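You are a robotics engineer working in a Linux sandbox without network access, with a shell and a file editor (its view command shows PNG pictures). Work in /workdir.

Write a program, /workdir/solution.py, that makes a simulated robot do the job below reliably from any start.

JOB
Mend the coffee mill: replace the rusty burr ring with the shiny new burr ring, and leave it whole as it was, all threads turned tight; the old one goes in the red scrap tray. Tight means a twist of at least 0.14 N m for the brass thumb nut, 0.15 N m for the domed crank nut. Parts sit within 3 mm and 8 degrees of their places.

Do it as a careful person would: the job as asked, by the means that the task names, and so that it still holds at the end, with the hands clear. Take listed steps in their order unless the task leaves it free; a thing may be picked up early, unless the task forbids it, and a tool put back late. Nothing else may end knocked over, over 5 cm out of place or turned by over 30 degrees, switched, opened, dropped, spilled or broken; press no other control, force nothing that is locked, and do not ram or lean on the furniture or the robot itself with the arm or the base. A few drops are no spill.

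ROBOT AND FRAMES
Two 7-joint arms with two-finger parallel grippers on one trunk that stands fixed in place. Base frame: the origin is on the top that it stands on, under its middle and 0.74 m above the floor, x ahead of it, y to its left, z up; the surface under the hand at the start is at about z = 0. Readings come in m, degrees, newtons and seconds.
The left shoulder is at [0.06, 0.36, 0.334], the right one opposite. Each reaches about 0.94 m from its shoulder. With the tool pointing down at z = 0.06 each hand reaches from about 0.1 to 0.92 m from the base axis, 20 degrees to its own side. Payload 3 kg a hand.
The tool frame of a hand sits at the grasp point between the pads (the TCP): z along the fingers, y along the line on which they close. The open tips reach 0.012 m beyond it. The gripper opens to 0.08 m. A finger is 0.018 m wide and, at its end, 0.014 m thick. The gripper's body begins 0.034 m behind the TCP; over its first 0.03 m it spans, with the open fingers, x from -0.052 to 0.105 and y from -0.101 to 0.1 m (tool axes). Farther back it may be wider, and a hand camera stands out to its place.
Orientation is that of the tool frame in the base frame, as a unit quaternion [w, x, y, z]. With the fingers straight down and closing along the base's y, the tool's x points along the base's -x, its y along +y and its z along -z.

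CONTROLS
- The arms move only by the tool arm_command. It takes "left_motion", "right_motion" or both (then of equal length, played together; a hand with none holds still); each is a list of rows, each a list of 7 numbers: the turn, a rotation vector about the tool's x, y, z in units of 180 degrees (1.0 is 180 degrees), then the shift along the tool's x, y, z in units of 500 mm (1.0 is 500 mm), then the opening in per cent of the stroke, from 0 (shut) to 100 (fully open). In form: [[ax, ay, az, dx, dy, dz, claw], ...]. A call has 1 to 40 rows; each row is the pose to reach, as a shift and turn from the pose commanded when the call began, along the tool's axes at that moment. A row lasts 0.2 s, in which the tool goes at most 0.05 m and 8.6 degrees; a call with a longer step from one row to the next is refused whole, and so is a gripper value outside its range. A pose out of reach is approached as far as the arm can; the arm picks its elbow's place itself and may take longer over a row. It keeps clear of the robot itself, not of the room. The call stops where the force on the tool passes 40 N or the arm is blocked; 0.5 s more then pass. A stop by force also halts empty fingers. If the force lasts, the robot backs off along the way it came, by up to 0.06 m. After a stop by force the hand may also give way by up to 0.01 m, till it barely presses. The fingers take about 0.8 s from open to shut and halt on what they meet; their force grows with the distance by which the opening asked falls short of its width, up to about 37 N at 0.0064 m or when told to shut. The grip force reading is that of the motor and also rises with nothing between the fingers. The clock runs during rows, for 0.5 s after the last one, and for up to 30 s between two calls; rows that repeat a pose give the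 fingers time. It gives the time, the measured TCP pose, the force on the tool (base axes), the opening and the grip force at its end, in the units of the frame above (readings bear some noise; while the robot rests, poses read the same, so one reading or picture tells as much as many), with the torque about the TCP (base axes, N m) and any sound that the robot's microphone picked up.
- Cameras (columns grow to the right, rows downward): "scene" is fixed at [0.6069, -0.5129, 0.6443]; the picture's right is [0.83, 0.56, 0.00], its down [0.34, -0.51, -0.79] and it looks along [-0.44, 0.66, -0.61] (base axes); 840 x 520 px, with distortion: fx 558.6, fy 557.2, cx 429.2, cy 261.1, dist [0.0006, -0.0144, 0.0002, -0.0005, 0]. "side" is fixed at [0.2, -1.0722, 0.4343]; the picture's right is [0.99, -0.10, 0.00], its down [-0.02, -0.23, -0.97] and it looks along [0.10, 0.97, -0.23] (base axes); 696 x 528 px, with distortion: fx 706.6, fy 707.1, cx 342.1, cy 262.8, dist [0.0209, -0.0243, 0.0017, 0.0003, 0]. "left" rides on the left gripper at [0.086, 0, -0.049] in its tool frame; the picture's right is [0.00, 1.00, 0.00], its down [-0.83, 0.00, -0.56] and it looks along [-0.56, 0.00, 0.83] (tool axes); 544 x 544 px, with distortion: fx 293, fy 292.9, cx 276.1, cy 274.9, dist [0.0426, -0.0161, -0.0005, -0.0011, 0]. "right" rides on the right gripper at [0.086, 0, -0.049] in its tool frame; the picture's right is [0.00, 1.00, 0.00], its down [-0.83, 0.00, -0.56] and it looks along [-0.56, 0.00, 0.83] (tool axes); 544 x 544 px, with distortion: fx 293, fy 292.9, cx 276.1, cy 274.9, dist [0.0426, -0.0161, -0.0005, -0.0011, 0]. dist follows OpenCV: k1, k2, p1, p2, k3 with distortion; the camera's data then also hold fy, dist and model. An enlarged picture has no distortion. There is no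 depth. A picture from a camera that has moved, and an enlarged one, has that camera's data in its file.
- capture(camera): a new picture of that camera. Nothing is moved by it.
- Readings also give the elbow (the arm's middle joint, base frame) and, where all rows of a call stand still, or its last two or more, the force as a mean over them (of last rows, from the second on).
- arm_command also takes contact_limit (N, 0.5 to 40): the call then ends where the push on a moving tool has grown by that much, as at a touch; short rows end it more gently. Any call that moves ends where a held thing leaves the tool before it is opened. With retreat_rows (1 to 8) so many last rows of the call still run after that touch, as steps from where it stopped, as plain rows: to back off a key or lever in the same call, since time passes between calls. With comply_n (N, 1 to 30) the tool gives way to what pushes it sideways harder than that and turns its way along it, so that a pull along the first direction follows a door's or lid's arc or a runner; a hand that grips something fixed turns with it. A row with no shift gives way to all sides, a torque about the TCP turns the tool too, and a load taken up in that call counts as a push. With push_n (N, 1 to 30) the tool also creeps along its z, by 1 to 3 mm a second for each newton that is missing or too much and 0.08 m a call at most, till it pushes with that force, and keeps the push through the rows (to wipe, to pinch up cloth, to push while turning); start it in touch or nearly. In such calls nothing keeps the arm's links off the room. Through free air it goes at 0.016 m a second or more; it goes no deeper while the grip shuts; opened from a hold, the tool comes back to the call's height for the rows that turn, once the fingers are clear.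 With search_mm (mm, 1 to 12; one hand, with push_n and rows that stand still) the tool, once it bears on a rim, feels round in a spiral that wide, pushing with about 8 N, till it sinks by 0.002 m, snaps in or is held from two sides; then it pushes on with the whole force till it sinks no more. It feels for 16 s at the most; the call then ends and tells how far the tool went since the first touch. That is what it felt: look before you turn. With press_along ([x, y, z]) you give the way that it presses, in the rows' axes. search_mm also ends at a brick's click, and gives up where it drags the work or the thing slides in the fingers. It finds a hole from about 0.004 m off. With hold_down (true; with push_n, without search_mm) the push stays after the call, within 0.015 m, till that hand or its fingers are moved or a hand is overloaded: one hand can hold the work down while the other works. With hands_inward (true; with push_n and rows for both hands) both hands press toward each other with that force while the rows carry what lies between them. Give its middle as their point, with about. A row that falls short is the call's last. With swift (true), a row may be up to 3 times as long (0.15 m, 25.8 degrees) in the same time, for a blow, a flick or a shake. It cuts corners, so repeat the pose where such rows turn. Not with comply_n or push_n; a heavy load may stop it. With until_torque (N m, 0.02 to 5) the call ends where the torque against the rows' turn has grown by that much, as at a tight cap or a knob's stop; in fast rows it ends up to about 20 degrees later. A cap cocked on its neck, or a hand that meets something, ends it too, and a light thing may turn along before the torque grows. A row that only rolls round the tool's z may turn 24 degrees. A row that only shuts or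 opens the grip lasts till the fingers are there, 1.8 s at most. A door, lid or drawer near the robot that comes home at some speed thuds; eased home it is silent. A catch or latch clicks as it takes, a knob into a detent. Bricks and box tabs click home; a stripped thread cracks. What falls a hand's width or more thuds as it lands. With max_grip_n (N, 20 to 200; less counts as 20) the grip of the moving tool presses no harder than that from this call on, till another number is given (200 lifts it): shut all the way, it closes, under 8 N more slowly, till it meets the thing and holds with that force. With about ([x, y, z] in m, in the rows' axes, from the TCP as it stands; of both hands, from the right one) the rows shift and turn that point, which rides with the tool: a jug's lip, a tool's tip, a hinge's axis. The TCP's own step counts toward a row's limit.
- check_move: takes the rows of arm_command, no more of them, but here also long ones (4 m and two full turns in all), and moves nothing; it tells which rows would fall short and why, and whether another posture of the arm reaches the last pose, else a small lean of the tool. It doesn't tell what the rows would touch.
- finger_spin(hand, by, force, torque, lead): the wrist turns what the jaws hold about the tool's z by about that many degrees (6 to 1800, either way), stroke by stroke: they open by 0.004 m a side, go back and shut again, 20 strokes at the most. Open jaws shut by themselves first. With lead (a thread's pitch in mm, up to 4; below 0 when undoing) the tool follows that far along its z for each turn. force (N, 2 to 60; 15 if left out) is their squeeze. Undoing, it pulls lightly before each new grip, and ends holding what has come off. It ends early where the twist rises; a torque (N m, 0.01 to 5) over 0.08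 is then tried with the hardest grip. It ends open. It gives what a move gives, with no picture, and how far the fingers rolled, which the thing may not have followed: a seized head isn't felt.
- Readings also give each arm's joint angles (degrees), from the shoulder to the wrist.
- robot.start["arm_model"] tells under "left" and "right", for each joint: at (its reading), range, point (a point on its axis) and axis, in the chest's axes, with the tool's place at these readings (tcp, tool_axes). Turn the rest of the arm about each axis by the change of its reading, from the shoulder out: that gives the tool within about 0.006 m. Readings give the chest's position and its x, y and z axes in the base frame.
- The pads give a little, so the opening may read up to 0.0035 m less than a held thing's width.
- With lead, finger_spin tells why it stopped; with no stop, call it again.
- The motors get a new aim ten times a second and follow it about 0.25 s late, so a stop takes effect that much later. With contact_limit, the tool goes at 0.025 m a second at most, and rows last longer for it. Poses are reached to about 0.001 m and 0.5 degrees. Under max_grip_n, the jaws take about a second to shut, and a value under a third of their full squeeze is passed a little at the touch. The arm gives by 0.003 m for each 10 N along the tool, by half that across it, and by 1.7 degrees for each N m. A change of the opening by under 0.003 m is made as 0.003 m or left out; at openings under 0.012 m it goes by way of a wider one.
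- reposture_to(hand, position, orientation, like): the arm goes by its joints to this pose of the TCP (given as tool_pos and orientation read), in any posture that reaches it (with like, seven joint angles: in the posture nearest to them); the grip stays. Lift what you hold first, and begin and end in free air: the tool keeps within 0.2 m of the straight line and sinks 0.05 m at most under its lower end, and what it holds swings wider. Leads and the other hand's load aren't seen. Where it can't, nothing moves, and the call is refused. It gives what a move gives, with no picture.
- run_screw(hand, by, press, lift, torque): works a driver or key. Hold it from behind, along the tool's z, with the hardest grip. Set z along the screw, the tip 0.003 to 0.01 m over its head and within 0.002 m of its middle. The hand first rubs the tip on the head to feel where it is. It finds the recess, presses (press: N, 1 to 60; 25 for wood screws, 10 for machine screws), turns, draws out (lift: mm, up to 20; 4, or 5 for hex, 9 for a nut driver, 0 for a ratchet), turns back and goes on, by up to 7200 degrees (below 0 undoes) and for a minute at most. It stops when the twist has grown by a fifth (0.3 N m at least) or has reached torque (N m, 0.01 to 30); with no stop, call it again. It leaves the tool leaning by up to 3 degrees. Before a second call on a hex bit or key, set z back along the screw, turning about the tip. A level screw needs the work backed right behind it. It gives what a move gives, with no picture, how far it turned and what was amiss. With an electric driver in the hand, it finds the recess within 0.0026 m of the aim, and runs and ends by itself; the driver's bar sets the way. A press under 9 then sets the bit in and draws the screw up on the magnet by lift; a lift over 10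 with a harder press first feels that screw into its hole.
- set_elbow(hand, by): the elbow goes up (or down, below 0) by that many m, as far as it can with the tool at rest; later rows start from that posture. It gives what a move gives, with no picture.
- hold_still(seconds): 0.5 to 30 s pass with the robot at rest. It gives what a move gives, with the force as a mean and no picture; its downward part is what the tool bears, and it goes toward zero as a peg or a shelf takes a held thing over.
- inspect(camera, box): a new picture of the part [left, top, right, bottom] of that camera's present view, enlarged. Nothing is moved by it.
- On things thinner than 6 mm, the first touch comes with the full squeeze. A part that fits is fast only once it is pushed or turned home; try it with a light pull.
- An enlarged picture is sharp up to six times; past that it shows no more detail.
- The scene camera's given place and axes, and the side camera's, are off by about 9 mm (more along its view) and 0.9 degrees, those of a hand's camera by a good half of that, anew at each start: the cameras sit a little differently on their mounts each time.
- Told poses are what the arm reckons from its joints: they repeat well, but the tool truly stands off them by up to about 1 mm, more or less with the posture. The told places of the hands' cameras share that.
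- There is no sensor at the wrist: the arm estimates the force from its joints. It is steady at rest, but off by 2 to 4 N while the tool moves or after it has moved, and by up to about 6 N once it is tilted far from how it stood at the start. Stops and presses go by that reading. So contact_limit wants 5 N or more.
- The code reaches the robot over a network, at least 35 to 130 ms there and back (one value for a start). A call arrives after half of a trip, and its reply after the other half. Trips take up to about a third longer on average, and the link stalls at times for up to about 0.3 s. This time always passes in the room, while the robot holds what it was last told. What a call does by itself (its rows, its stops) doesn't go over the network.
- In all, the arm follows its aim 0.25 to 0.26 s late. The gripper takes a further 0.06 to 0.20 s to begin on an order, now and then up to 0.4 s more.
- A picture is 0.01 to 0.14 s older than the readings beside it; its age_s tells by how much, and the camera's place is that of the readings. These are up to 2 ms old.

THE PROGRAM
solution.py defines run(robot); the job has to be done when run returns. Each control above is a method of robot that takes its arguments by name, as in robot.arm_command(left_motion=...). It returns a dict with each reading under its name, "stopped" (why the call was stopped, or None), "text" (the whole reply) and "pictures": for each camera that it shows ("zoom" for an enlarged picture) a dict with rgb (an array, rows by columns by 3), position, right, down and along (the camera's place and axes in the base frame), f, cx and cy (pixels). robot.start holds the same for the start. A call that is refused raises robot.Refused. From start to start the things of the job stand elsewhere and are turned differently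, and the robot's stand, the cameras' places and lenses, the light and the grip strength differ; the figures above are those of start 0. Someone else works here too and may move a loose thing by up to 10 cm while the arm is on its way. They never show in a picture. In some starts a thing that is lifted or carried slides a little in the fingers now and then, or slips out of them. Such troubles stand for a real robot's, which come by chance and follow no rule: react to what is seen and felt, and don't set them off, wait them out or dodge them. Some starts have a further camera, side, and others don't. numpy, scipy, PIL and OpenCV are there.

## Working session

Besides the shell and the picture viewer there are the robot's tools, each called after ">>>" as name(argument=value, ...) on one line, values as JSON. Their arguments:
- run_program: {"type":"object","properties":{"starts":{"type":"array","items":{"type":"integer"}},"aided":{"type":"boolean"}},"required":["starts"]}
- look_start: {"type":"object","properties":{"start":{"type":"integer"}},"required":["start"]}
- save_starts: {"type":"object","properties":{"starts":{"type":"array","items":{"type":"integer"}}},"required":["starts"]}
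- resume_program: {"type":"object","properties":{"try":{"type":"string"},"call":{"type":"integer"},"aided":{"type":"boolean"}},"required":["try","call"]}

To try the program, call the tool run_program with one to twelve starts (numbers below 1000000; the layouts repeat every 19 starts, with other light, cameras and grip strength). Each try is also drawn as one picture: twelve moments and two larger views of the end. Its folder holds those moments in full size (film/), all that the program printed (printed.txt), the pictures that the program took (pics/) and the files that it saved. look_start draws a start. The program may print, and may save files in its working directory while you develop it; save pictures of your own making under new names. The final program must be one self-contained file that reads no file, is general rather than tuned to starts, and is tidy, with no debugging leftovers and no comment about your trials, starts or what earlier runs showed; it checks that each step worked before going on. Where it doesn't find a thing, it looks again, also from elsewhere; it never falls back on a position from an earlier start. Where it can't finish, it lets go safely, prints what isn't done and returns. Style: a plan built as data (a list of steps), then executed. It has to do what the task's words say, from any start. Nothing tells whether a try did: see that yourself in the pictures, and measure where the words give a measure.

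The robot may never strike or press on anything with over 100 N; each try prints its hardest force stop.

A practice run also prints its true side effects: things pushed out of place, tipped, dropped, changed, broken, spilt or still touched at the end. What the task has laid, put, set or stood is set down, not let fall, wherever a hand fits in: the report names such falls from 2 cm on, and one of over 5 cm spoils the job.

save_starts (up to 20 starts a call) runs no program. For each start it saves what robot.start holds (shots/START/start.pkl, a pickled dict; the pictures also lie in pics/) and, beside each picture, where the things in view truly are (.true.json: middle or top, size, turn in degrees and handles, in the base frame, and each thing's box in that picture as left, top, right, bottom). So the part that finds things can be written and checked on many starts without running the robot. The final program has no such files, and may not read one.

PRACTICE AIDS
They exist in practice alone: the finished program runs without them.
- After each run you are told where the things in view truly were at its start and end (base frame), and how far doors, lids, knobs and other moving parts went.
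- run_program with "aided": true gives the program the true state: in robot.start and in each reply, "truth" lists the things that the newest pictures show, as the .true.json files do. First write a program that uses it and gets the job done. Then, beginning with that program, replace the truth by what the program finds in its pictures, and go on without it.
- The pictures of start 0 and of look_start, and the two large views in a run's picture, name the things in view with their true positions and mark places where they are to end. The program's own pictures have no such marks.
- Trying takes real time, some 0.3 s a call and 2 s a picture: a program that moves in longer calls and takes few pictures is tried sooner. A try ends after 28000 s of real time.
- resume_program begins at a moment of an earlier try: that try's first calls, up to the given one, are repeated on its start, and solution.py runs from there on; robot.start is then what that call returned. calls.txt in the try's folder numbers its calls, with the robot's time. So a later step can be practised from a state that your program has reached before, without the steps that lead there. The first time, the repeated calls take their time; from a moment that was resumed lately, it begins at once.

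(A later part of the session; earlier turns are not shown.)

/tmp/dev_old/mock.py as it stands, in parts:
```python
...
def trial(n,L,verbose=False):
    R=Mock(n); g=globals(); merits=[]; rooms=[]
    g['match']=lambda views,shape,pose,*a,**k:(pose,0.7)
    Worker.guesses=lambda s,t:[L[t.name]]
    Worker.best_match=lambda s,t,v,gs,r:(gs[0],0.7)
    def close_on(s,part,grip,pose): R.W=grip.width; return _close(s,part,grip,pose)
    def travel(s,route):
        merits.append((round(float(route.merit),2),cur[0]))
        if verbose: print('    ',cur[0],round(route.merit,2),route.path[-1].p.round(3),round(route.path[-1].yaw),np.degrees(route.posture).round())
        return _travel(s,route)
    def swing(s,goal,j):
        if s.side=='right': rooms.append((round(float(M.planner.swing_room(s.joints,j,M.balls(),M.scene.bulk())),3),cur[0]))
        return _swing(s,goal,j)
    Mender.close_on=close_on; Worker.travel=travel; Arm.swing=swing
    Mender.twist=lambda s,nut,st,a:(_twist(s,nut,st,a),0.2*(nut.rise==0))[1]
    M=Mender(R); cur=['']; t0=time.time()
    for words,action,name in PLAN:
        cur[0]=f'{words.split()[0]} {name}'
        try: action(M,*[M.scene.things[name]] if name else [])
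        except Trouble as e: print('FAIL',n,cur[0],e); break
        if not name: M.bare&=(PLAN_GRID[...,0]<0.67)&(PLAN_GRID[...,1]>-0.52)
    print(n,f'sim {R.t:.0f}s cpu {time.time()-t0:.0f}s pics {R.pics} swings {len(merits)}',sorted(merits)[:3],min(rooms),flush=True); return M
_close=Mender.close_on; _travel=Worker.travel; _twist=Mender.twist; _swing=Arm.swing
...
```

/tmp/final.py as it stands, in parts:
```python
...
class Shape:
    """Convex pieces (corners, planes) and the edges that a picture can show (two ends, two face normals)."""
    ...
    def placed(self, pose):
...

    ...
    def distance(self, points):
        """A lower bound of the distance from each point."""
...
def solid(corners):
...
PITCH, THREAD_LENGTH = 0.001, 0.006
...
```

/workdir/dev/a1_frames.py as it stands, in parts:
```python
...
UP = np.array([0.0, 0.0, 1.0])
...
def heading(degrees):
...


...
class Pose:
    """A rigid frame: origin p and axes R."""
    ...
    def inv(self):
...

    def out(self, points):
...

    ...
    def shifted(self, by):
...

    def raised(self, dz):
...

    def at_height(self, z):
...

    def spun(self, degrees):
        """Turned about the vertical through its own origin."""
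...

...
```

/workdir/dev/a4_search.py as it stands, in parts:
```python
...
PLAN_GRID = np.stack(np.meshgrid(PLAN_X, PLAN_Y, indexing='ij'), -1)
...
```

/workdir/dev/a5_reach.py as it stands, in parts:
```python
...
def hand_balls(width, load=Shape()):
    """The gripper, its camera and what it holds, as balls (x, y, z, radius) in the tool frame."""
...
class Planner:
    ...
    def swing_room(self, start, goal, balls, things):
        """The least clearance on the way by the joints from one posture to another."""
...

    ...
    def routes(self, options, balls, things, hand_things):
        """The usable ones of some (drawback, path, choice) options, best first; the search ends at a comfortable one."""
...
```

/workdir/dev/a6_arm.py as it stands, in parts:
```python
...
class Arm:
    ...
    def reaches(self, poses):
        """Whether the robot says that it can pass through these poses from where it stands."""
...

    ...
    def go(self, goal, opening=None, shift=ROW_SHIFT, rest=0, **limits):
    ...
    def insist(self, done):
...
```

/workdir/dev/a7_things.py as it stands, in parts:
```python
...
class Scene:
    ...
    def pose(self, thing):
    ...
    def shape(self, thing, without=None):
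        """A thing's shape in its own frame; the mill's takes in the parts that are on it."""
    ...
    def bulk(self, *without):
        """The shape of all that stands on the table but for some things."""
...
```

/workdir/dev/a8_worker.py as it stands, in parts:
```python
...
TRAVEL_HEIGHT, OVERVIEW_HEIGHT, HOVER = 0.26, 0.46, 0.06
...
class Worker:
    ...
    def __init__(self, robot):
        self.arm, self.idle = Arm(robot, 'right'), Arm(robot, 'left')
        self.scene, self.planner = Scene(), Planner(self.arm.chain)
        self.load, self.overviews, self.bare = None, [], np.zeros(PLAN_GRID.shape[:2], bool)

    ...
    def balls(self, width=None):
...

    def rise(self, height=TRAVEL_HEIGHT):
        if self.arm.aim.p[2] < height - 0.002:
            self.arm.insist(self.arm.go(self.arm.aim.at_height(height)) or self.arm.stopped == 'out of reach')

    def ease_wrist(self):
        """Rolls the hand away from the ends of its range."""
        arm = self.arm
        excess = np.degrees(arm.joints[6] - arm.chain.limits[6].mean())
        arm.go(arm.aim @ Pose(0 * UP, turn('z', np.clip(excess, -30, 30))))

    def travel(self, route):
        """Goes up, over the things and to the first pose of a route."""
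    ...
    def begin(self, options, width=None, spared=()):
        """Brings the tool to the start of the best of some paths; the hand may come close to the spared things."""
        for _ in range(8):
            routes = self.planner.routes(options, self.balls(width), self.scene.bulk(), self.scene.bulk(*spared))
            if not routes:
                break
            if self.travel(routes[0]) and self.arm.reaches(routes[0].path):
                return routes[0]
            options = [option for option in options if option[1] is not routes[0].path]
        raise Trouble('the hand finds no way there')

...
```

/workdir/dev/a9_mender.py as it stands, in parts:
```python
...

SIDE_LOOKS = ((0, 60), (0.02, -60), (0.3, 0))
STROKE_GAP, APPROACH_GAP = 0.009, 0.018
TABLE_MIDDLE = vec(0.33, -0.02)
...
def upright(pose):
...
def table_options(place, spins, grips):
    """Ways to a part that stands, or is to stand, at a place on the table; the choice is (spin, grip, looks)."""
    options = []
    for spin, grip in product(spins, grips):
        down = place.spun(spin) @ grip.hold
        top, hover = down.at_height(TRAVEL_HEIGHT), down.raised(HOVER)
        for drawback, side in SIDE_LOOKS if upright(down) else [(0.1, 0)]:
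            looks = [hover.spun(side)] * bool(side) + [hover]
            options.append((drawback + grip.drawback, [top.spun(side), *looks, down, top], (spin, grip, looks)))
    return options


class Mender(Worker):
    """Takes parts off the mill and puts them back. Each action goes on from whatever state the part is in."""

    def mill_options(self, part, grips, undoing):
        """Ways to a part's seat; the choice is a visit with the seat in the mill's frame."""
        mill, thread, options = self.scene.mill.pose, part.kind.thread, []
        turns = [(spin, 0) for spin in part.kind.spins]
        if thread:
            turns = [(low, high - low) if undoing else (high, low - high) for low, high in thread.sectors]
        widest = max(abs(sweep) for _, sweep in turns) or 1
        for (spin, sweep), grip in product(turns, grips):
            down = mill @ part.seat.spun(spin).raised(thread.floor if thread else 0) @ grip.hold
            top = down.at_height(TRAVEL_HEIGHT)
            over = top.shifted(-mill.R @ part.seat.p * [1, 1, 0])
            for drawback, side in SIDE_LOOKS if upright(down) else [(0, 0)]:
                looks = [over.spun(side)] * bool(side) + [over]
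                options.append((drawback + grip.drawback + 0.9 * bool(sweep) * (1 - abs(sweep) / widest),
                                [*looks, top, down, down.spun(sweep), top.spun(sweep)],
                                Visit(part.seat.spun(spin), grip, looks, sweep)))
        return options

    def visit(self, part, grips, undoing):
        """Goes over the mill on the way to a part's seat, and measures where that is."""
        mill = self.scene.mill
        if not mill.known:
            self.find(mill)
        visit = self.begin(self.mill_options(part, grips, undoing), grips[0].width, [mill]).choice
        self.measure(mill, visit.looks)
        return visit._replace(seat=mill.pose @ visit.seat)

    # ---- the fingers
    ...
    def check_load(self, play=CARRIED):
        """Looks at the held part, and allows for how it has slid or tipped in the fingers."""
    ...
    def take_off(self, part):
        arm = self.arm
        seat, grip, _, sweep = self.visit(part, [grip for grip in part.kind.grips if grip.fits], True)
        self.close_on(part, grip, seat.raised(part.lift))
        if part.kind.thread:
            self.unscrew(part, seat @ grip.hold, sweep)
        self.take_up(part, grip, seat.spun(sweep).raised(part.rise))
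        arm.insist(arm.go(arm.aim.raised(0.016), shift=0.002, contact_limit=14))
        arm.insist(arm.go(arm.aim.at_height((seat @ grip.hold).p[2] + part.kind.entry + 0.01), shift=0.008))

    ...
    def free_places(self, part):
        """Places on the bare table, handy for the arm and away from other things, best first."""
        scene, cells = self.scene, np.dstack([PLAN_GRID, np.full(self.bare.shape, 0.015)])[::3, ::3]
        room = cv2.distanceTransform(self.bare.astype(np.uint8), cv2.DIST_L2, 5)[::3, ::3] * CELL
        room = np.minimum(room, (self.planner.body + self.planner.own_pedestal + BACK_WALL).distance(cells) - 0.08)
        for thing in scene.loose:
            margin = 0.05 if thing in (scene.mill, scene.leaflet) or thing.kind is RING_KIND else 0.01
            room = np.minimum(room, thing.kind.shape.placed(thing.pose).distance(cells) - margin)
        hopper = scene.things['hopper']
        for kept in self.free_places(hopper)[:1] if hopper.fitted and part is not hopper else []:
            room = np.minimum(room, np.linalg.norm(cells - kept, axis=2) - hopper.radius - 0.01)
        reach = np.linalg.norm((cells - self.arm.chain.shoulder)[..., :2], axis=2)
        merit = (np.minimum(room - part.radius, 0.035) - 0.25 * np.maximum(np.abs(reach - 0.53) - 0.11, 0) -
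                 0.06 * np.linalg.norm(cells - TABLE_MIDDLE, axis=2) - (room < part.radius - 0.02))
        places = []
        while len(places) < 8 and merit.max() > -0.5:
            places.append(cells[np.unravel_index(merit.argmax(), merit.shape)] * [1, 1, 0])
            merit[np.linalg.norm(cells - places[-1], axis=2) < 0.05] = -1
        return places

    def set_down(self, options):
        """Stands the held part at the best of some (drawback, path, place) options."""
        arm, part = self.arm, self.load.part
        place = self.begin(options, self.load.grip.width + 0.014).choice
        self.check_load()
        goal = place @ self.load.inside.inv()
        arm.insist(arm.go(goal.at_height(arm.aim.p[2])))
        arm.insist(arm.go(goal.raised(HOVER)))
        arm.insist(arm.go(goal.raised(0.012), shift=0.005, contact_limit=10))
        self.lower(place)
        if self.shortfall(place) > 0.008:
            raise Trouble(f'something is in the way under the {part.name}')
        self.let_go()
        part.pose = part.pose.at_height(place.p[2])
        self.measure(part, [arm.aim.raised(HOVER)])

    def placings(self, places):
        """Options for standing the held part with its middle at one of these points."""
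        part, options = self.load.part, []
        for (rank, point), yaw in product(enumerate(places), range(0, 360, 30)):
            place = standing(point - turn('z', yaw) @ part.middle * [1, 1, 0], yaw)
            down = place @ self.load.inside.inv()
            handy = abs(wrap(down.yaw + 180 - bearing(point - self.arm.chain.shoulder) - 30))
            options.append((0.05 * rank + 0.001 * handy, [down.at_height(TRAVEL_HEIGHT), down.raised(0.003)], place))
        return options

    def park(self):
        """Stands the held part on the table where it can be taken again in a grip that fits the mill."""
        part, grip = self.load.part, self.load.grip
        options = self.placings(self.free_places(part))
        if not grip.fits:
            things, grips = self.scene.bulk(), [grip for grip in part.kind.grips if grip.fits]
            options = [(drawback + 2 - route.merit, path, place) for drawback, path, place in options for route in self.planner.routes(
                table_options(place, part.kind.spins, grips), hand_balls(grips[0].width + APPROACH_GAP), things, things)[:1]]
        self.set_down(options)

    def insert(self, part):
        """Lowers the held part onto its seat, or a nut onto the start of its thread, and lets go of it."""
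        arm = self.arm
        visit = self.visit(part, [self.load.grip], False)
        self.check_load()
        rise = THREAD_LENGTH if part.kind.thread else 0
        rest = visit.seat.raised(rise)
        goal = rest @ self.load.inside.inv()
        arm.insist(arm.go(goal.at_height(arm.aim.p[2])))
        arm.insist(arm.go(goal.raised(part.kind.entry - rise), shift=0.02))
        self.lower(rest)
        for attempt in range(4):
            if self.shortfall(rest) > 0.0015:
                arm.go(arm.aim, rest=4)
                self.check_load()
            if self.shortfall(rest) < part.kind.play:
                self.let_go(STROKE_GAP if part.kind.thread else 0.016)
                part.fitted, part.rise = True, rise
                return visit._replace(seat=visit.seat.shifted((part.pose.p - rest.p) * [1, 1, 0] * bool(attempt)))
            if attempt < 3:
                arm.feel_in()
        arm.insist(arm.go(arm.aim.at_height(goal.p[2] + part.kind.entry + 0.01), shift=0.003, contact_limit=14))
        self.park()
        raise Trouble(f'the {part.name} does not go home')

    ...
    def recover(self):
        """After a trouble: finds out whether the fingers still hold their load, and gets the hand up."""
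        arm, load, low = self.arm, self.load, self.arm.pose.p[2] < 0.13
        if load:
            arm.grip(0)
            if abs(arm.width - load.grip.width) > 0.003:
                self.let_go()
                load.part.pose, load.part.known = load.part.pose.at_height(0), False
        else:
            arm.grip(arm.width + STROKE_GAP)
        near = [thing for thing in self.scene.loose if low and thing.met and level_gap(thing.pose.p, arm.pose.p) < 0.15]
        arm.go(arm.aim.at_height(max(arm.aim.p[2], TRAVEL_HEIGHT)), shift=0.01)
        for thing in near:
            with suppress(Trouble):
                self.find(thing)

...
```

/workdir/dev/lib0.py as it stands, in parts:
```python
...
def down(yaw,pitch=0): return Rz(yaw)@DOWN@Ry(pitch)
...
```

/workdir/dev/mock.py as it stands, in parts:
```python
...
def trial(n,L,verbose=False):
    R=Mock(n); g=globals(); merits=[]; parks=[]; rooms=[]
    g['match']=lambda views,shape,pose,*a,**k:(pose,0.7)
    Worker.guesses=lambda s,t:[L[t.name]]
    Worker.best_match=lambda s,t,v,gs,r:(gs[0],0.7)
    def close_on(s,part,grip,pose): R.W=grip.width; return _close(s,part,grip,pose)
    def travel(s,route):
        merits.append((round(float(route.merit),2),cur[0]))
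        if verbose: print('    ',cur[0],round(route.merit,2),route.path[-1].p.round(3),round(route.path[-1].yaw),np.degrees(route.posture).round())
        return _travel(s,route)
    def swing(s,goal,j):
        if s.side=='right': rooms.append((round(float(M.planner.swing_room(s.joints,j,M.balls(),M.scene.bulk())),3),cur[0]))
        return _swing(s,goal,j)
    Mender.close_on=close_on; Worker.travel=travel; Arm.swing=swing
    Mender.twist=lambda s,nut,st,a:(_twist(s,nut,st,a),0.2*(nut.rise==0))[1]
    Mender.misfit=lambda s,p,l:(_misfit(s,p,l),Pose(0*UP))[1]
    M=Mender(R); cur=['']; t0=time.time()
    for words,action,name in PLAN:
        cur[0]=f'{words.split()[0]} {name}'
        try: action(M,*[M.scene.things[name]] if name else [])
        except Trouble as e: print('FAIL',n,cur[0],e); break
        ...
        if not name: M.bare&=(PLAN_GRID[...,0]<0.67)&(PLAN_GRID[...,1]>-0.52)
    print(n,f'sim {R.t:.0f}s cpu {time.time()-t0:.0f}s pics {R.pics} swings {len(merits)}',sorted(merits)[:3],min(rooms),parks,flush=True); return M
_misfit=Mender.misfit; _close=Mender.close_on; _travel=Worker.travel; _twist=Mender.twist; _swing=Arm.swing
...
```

```bash
cd /workdir; cat > dev/ed.py <<'EOF'
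def sub(f,a,b):
    f='/workdir/dev/'+f if '/' not in f else f
    s=open(f).read(); assert s.count(a)==1,(f,a,s.count(a)); open(f,'w').write(s.replace(a,b))
EOF
python3 - <<'EOF'
exec(open('/workdir/dev/ed.py').read())
f='a8_worker.py'
sub(f,"self.load, self.overviews, self.bare = None, [], np.zeros(PLAN_GRID.shape[:2], bool)","self.load, self.way_out = None, []\n        self.overviews, self.bare = [], np.zeros(PLAN_GRID.shape[:2], bool)")
sub(f,'''    def rise(self, height=TRAVEL_HEIGHT):
        if self.arm.aim.p[2] < height - 0.002:
            self.arm.insist(self.arm.go(self.arm.aim.at_height(height)) or self.arm.stopped == 'out of reach')
''','''    def rise(self, height=TRAVEL_HEIGHT):
        """Backs out the way the hand came, and goes up to a height."""
        arm = self.arm
        while self.way_out:
            step = self.way_out[-1] - arm.aim.p
            if step[2] > 0.002:
                arm.insist(arm.go(arm.aim.shifted(step if np.hypot(*step[:2]) > 0.02 else step * UP)) or arm.stopped == 'out of reach')
            self.way_out.pop()
        if arm.aim.p[2] < height - 0.002:
            arm.insist(arm.go(arm.aim.at_height(height)) or arm.stopped == 'out of reach')
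''')
sub(f,'''            if self.travel(routes[0]) and self.arm.reaches(routes[0].path):
                return routes[0]
            options = [option for option in options if option[1] is not routes[0].path]''','''            path = routes[0].path
            if self.travel(routes[0]) and self.arm.reaches(path):
                self.way_out = [pose.p for pose in path[:np.argmin([pose.p[2] for pose in path])]]
                return routes[0]
            options = [option for option in options if option[1] is not path]''')
f='a9_mender.py'
sub(f,'''SIDE_LOOKS = ((0, 60), (0.02, -60), (0.3, 0))
''','''# (drawback, turn of the hand for a second look) and (drawback, sideways shift at the top of the way in)
SIDE_LOOKS = ((0, 60), (0.02, -60), (0.3, 0))
SLANTS = [(1 + reach, reach * heading(way)) for reach in (0.09, 0.18) for way in range(0, 360, 45)]
OVER_SPINDLE = 0.2
''')
sub(f,'''        for drawback, side in SIDE_LOOKS if upright(down) else [(0.1, 0)]:
            looks = [hover.spun(side)] * bool(side) + [hover]
            options.append((drawback + grip.drawback, [top.spun(side), *looks, down, top], (spin, grip, looks)))
    return options
''','''        for drawback, side in SIDE_LOOKS if upright(down) else [(0.1, 0)]:
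            looks = [hover.spun(side)] * bool(side) + [hover]
            options.append((drawback + grip.drawback, [top.spun(side), *looks, down, top], (spin, grip, looks)))
        options += [(drawback + grip.drawback, [top.shifted(slant), hover, down], (spin, grip, [hover])) for drawback, slant in SLANTS]
    return options


def above_seat(part, down):
    """The tool pose over `down` at which a part is clear of the mill."""
    return down.at_height(max(OVER_SPINDLE, down.p[2] + part.kind.entry + 0.01))
''')
sub(f,'''            top = down.at_height(TRAVEL_HEIGHT)
            over = top.shifted(-mill.R @ part.seat.p * [1, 1, 0])
''','''            top, over = above_seat(part, down), Pose(mill.p + TRAVEL_HEIGHT * UP, down.R)
            way_out = [pose.spun(sweep) for pose in [down] + [top, over] * undoing]
''')
sub(f,"[*looks, top, down, down.spun(sweep), top.spun(sweep)],","[*looks, top, down, *way_out],")
sub(f,'''        """Goes over the mill on the way to a part's seat, and measures where that is."""''','''        """Measures where the mill is, and goes over a part's seat."""''')
sub(f,'''        return visit._replace(seat=mill.pose @ visit.seat)
''','''        visit = visit._replace(seat=mill.pose @ visit.seat)
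        if self.load:
            self.check_load()
        hold = self.load.inside.inv() if self.load else visit.grip.hold
        self.arm.insist(self.arm.go(above_seat(part, visit.seat @ hold)))
        return visit
''')
sub(f,'''        arm.insist(arm.go(arm.aim.at_height((seat @ grip.hold).p[2] + part.kind.entry + 0.01), shift=0.008))''','''        arm.insist(arm.go(arm.aim.at_height(above_seat(part, seat @ grip.hold).p[2]), shift=0.008))''')
sub(f,'''        goal = place @ self.load.inside.inv()
        arm.insist(arm.go(goal.at_height(arm.aim.p[2])))
''','''        goal = place @ self.load.inside.inv()
''')
sub(f,'''            options.append((0.05 * rank + 0.001 * handy, [down.at_height(TRAVEL_HEIGHT), down.raised(0.003)], place))''','''            options += [(drawback + 0.05 * rank + 0.001 * handy,
                         [down.at_height(TRAVEL_HEIGHT).shifted(slant), down.raised(HOVER), down.raised(0.003)], place)
                        for drawback, slant in [(0, 0 * UP)] + SLANTS * (rank == 0)]''')
sub(f,'''        self.check_load()
        rise = THREAD_LENGTH if part.kind.thread else 0
        rest = visit.seat.raised(rise)
        goal = rest @ self.load.inside.inv()
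        arm.insist(arm.go(goal.at_height(arm.aim.p[2])))
''','''        rise = THREAD_LENGTH if part.kind.thread else 0
        rest = visit.seat.raised(rise)
        goal = rest @ self.load.inside.inv()
''')
sub(f,"room = np.minimum(room, thing.kind.shape.placed(thing.pose).distance(cells) - margin)","room = np.minimum(room, solid(thing.pose.out(thing.kind.shape.corners)).distance(cells) - margin)")
sub(f,'''        arm.go(arm.aim.at_height(max(arm.aim.p[2], TRAVEL_HEIGHT)), shift=0.01)
        for thing in near:''','''        arm.go(arm.aim.raised(0.02), shift=0.004)
        with suppress(Trouble):
            self.rise()
        for thing in near:''')
sub(f,'''        if not grip.fits:
            things, grips = self.scene.bulk(), [grip for grip in part.kind.grips if grip.fits]
            options = [(drawback + 2 - route.merit, path, place) for drawback, path, place in options for route in self.planner.routes(
                table_options(place, part.kind.spins, grips), hand_balls(grips[0].width + APPROACH_GAP), things, things)[:1]]
''','''        if not grip.fits:
            things, grip = self.scene.bulk(), part.kind.grips[0]
            options = [(drawback + 2 - route.merit, path, place) for drawback, path, place in options if drawback < 0.4
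                       for route in self.planner.routes([option for option in table_options(place, part.kind.spins, [grip]) if option[0] < 1],
                                                        hand_balls(grip.width + APPROACH_GAP), things, things)[:1]]
''')
sub('mock.py',"        if s.side=='right': rooms.append((round(float(M.planner.swing_room(s.joints,j,M.balls(),M.scene.bulk())),3),cur[0]))","        if s.side=='right': rooms.append((round(float(M.planner.swing_room(s.joints,j,M.balls(),M.scene.bulk())),3),round(float(M.planner.swing_room(s.joints,j,M.balls(),Shape())),3),cur[0]))")
sub('mock.py',"min(rooms),parks,flush","min(rooms),flush")
EOF
cat > dev/mockall.sh <<'EOF'
cd /workdir; (python3 dev/mock.py 0,1,2,3,4,5,6,7,8,9 > /tmp/m1.txt 2>&1 &  python3 dev/mock.py 10,11,12,13,14,15,16,17,18 > /tmp/m2.txt 2>&1; wait); cat /tmp/m1.txt /tmp/m2.txt | cut -c1-260
EOF
bash dev/mockall.sh
```

```text
0 sim 925s cpu 17s pics 96 swings 35 [(0.53, 'fit new burr ring'), (1.15, 'scrap rusty burr ring'), (1.46, 'screw second thumb nut')] (0.031, 0.062, 'fit hopper')
1 sim 925s cpu 15s pics 95 swings 35 [(0.98, 'fit new burr ring'), (1.31, 'scrap rusty burr ring'), (1.61, 'fit new burr ring')] (-0.005, -0.005, 'fit new burr ring')
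2 sim 893s cpu 10s pics 91 swings 33 [(1.09, 'fit new burr ring'), (1.14, 'scrap rusty burr ring'), (1.8, 'fit crank')] (0.035, 0.094, 'fit hopper')
3 sim 941s cpu 15s pics 95 swings 35 [(1.02, 'scrap rusty burr ring'), (1.19, 'fit new burr ring'), (1.5, 'fit crank')] (0.016, 0.016, 'screw second thumb nut')
4 sim 929s cpu 23s pics 95 swings 35 [(-0.76, 'fit new burr ring'), (1.34, 'fit new burr ring'), (1.4, 'scrap rusty burr ring')] (0.03, 0.066, 'take second thumb nut')
5 sim 936s cpu 16s pics 96 swings 35 [(-0.07, 'screw second thumb nut'), (0.82, 'take second thumb nut'), (1.13, 'fit new burr ring')] (0.034, 0.062, 'take hopper')
6 sim 900s cpu 13s pics 91 swings 33 [(-0.34, 'fit new burr ring'), (1.2, 'scrap rusty burr ring'), (1.78, 'screw second thumb nut')] (0.03, 0.03, 'screw second thumb nut')
7 sim 924s cpu 15s pics 95 swings 35 [(0.96, 'fit new burr ring'), (1.21, 'scrap rusty burr ring'), (1.49, 'fit crank')] (0.032, 0.069, 'fit crank')
8 sim 927s cpu 17s pics 95 swings 35 [(0.97, 'fit new burr ring'), (1.21, 'scrap rusty burr ring'), (1.56, 'fit new burr ring')] (-0.041, -0.041, 'fit new burr ring')
9 sim 925s cpu 15s pics 96 swings 35 [(1.19, 'fit new burr ring'), (1.23, 'scrap rusty burr ring'), (1.36, 'fit new burr ring')] (0.034, 0.057, 'take hopper')
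10 sim 900s cpu 12s pics 91 swings 33 [(0.43, 'screw second thumb nut'), (0.89, 'fit new burr ring'), (1.11, 'scrap rusty burr ring')] (0.032, 0.068, 'fit hopper')
FAIL 11 scrap rusty burr ring the hand finds no way there
11 sim 394s cpu 4s pics 33 swings 16 [(1.75, 'find None'), (1.86, 'take crank'), (1.89, 'take first thumb nut')] (-0.001, -0.001, 'find None')
12 sim 905s cpu 14s pics 91 swings 33 [(0.23, 'screw second thumb nut'), (0.74, 'scrap rusty burr ring'), (0.93, 'take second thumb nut')] (0.032, 0.054, 'take hopper')
13 sim 925s cpu 21s pics 95 swings 35 [(0.62, 'fit new burr ring'), (1.53, 'scrap rusty burr ring'), (1.68, 'fit new burr ring')] (-0.004, -0.004, 'fit new burr ring')
FAIL 14 fit new burr ring the hand finds no way there
14 sim 447s cpu 8s pics 38 swings 19 [(1.34, 'take second thumb nut'), (1.47, 'scrap rusty burr ring'), (1.58, 'scrap rusty burr ring')] (0.055, 0.055, 'find None')
15 sim 954s cpu 17s pics 96 swings 35 [(-0.06, 'screw second thumb nut'), (0.65, 'take second thumb nut'), (0.75, 'fit new burr ring')] (0.03, 0.03, 'take crank')
16 sim 925s cpu 15s pics 96 swings 35 [(1.09, 'fit new burr ring'), (1.16, 'scrap rusty burr ring'), (1.19, 'fit new burr ring')] (0.033, 0.071, 'fit hopper')
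17 sim 928s cpu 14s pics 95 swings 35 [(0.38, 'fit new burr ring'), (0.99, 'fit new burr ring'), (1.11, 'scrap rusty burr ring')] (0.018, 0.018, 'find None')
18 sim 927s cpu 12s pics 96 swings 35 [(0.7, 'fit new burr ring'), (0.93, 'fit new burr ring'), (1.13, 'scrap rusty burr ring')] (0.033, 0.033, 'fit new burr ring')
```

```bash
cd /workdir; ls dev; wc -l dev/a*.py; cat dev/a1_frames.py dev/a2_shapes.py
```

```text
a1_frames.py
a2_shapes.py
a3_sight.py
a4_search.py
a5_reach.py
a6_arm.py
a7_things.py
a8_worker.py
a9_mender.py
ana.py
dbg.py
ed.py
lib0.py
mk.sh
mkx.sh
mock.py
mockall.sh
mont.py
p1_geom.py
p2_arm.py
planmap.py
reachscan.py
slides.py
tw.py
vlib.py
x_lib.py
x_s3.py
  106 dev/a1_frames.py
  134 dev/a2_shapes.py
  104 dev/a3_sight.py
   90 dev/a4_search.py
  155 dev/a5_reach.py
   98 dev/a6_arm.py
   78 dev/a7_things.py
  213 dev/a8_worker.py
  444 dev/a9_mender.py
   36 dev/ana.py
 1458 total
"""Mend the coffee mill: strip it, swap the burr ring, build it up again and tighten the nuts."""
from collections import namedtuple
from contextlib import suppress
from itertools import product

import cv2
import numpy as np
from scipy.spatial import ConvexHull
from scipy.spatial.transform import Rotation

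# ---------------------------------------------------------------- frames

UP = np.array([0.0, 0.0, 1.0])
FINGERS_DOWN = np.diag([-1.0, 1.0, -1.0])


def vec(x, y, z=0.0):
    return np.array([x, y, z], float)


def turn(axis, degrees):
    return Rotation.from_euler(axis, degrees, degrees=True).as_matrix()


def heading(degrees):
    return vec(np.cos(np.radians(degrees)), np.sin(np.radians(degrees)))


def bearing(v):
    return np.degrees(np.arctan2(v[1], v[0]))


def wrap(degrees, period=360.0):
    return (degrees + period / 2) % period - period / 2


def unit(v):
    return v / np.maximum(np.linalg.norm(v, axis=-1, keepdims=True), 1e-12)


def level_gap(a, b):
    return float(np.hypot(a[0] - b[0], a[1] - b[1]))


def rotvec(R):
    return Rotation.from_matrix(R).as_rotvec()


class Pose:
    """A rigid frame: origin p and axes R."""

    def __init__(self, p, R=np.eye(3)):
        self.p, self.R = np.array(p, float), np.array(R, float)

    def __matmul__(self, other):
        return Pose(self.p + self.R @ other.p, self.R @ other.R)

    def inv(self):
        return Pose(-self.R.T @ self.p, self.R.T)

    def out(self, points):
        return np.asarray(points, float) @ self.R.T + self.p

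    def into(self, points):
        return (np.asarray(points, float) - self.p) @ self.R

    def shifted(self, by):
        return Pose(self.p + by, self.R)

    def raised(self, dz):
        return self.shifted(dz * UP)

    def at_height(self, z):
        return self.raised(z - self.p[2])

    def spun(self, degrees):
        """Turned about the vertical through its own origin."""
        return Pose(self.p, turn('z', degrees) @ self.R)

    def nudged(self, twist):
        """Shifted and turned (a rotation vector) along its own axes."""
        return self @ Pose(twist[:3], Rotation.from_rotvec(twist[3:]).as_matrix())

    def toward(self, other, share):
        step = Rotation.from_rotvec(share * rotvec(self.R.T @ other.R)).as_matrix()
        return Pose(self.p + share * (other.p - self.p), self.R @ step)

    def angle_to(self, other):
        return float(np.degrees(np.linalg.norm(rotvec(self.R.T @ other.R))))

    @property
    def yaw(self):
        return bearing(self.R[:, 0])

    @property
    def tilt(self):
        return float(np.degrees(np.arccos(np.clip(self.R[2, 2], -1, 1))))


def standing(p, yaw=0.0):
    return Pose(p, turn('z', yaw))


def tool(p, yaw, tilt=0.0):
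    """Fingers down, the camera looking toward yaw; a positive tilt swings the camera up over the TCP."""
    return Pose(p, turn('z', yaw) @ FINGERS_DOWN @ turn('y', tilt))


# ---------------------------------------------------------------- shapes of the things

class Shape:
    """Convex pieces (corners, planes) and the edges that a picture can show (two ends, two face normals)."""

    def __init__(self, pieces=(), edges=()):
        self.pieces, self.edges = list(pieces), np.reshape(edges, (-1, 4, 3))

    def __add__(self, other):
        return Shape(self.pieces + other.pieces, np.concatenate([self.edges, other.edges]))

    def placed(self, pose):
        pieces = []
        for corners, planes in self.pieces:
            normals = planes[:, :3] @ pose.R.T
            pieces.append((pose.out(corners), np.c_[normals, planes[:, 3] - normals @ pose.p]))
        return Shape(pieces, np.concatenate([pose.out(self.edges[:, :2]), self.edges[:, 2:] @ pose.R.T], 1))

    def at(self, x, y, z=0.0):
        return self.placed(Pose((x, y, z)))

    def plain(self):
        """The same bulk, with no edges to match."""
        return Shape(self.pieces)

    @property
    def corners(self):
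        return np.concatenate([corners for corners, _ in self.pieces])

    def distance(self, points):
        """A lower bound of the distance from each point."""
        nearest = np.full(points.shape[:-1], np.inf)
        for corners, planes in self.pieces:
            gap = np.linalg.norm(points - np.clip(points, corners.min(0), corners.max(0)), axis=-1)
            near = gap < 0.14
            beyond = (points[near] @ planes[:, :3].T + planes[:, 3]).max(-1)
            gap[near] = np.where(beyond < 0, beyond, np.maximum(beyond, gap[near]))
            nearest = np.minimum(nearest, gap)
        return nearest

    def hides(self, points, eye):
        hidden = np.zeros(len(points), bool)
        for _, planes in self.pieces:
            near = points @ planes[:, :3].T + planes[:, 3] + 2e-4
            rise = planes[:, :3] @ eye + planes[:, 3] - near
            crossing = -near / np.where(np.abs(rise) < 1e-9, 1e-9, rise)
            enters = np.where(rise < 0, crossing, 0).max(1, initial=0)
            hidden |= enters < np.where(rise >= 0, crossing, 1).min(1, initial=1)
        return hidden


def solid(corners):
    hull = ConvexHull(corners)
    normals = hull.equations[:, :3]
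    edges = [[*hull.points[np.delete(hull.simplices[face], k)], normals[face], normals[other]]
             for face in range(len(normals)) for k, other in enumerate(hull.neighbors[face])
             if other > face and normals[face] @ normals[other] < 0.99999]
    return Shape([(hull.points[hull.vertices], np.unique(hull.equations.round(7), axis=0))], edges)


def layer(outline, z):
    return np.c_[outline, np.full(len(outline), z)]


def prism(outline, low, high):
    return solid(np.r_[layer(outline, low), layer(outline, high)])


def disc(radius, sides=32):
    return np.array([radius * heading(360 * i / sides)[:2] for i in range(sides)])


def oblong(length, width):
    return np.array([(1, 1), (-1, 1), (-1, -1), (1, -1)]) * [length / 2, width / 2]


def lathe(*profile, sides=32):
    """A convex body of revolution from (radius, height) pairs."""
    return solid(np.concatenate([layer(disc(radius, sides), z) for radius, z in profile]))


def rod(a, b, radius):
    ends = Rotation.align_vectors([b - a], [UP])[0].apply(layer(disc(radius, 10), 0))
    return solid(np.r_[a + ends, b + ends])


def mark(outline, z):
    """The rim of a hole or hollow in a level face."""
    points = layer(outline, z)
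    return Shape(edges=[[a, b, UP, -UP] for a, b in zip(points, np.roll(points, -1, 0))])


def mirrored(quarter):
    quarter = np.array(quarter)
    half = np.r_[quarter, quarter[::-1] * [-1, 1]]
    return np.r_[half, -half]


STUD_REACH, STUD_BEARING, PLATE_TOP = 0.068, 45.0, 0.090
STUDS = [STUD_REACH * heading(STUD_BEARING + half_turn) for half_turn in (0, 180)]
KNOB_REACH = 0.079

RING_OUTLINE = mirrored([(0.0228, 0.0), (0.0197, 0.0114), (0.0131, 0.018)])
RING = prism(RING_OUTLINE, 0, 0.022) + mark(disc(0.0138), 0.022)
THUMB_NUT = lathe((0.007, 0), (0.007, 0.005)) + lathe((0.0108, 0.004), (0.0108, 0.016)) + mark(disc(0.0033, 16), 0.016)
DOME_NUT = (lathe((0.0073, 0), (0.0073, 0.006)) + lathe((0.012, 0.0052), (0.012, 0.0139)) +
            lathe((0.011, 0.013), (0.011, 0.017), (0.004, 0.019)) + mark(disc(0.011), 0.017))
CRANK = (lathe((0.01, 0), (0.01, 0.014)) + mark(oblong(0.008, 0.008), 0.014) +
         prism(oblong(KNOB_REACH, 0.012), 0, 0.004).at(KNOB_REACH / 2, 0) +
         lathe((0.008, 0.004), (0.012, 0.02), (0.0115, 0.033), (0.008, 0.037)).at(KNOB_REACH, 0))
HOPPER = (prism(mirrored([(0.0788, 0.0088), (0.0768, 0.0108)]), 0, 0.005) + lathe((0.0294, 0.004), (0.0294, 0.016)) +
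          lathe((0.028, 0.016), (0.028, 0.022)).plain() + lathe((0.028, 0.022), (0.031, 0.04), (0.0317, 0.056), sides=48) +
          mark(disc(0.0289, 48), 0.056) + mark(disc(0.01), 0.0567) +
          mark(disc(0.0036, 16), 0.005).at(STUD_REACH, 0) + mark(disc(0.0036, 16), 0.005).at(-STUD_REACH, 0))
BOX = (prism(oblong(0.136, 0.136), 0, 0.008) + prism(oblong(0.116, 0.116), 0, 0.086) +
       prism(oblong(0.128, 0.128), 0.082, PLATE_TOP) + prism(oblong(0.016, 0.02), 0.023, 0.04).at(0, -0.066).plain() +
       lathe((0.005, 0.1), (0.005, 0.147), sides=16) + prism(oblong(0.007, 0.007), 0.146, 0.161) +
       lathe((0.003, 0.16), (0.003, 0.174), sides=16) +
       sum((lathe((0.003, 0.089), (0.003, 0.108), sides=16).at(*stud) for stud in STUDS), Shape()))
TRAY_FLOOR = 0.004
TRAY = (Shape(edges=prism(mirrored([(0.065, 0.042), (0.0627, 0.0477), (0.057, 0.05)]), 0, 0.022).edges) +
        sum((prism(oblong(0.116, 0.003), 0, 0.022).at(0, side * 0.048) + prism(oblong(0.003, 0.086), 0, 0.022).at(side * 0.063, 0)
             for side in (-1, 1)), Shape()).plain())
LEAFLET = solid([(x, y, z) for x in (-0.21, 0.21) for y, z in ((0, 0), (0.139, 0.265), (0.193, 0))])


def finger_shape(width):
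    """Both fingers in the tool frame."""
    pad = prism(oblong(0.018, 0.014), -0.0063, 0.009).at(0, 0.007)
    stem = solid(np.r_[layer(oblong(0.018, 0.012) + [0, 0.01], -0.006), layer(oblong(0.024, 0.024) + [0, 0.032], -0.04)])
    finger = (pad + stem).plain().at(0, width / 2)
    return finger + finger.placed(standing(np.zeros(3), 180))
```

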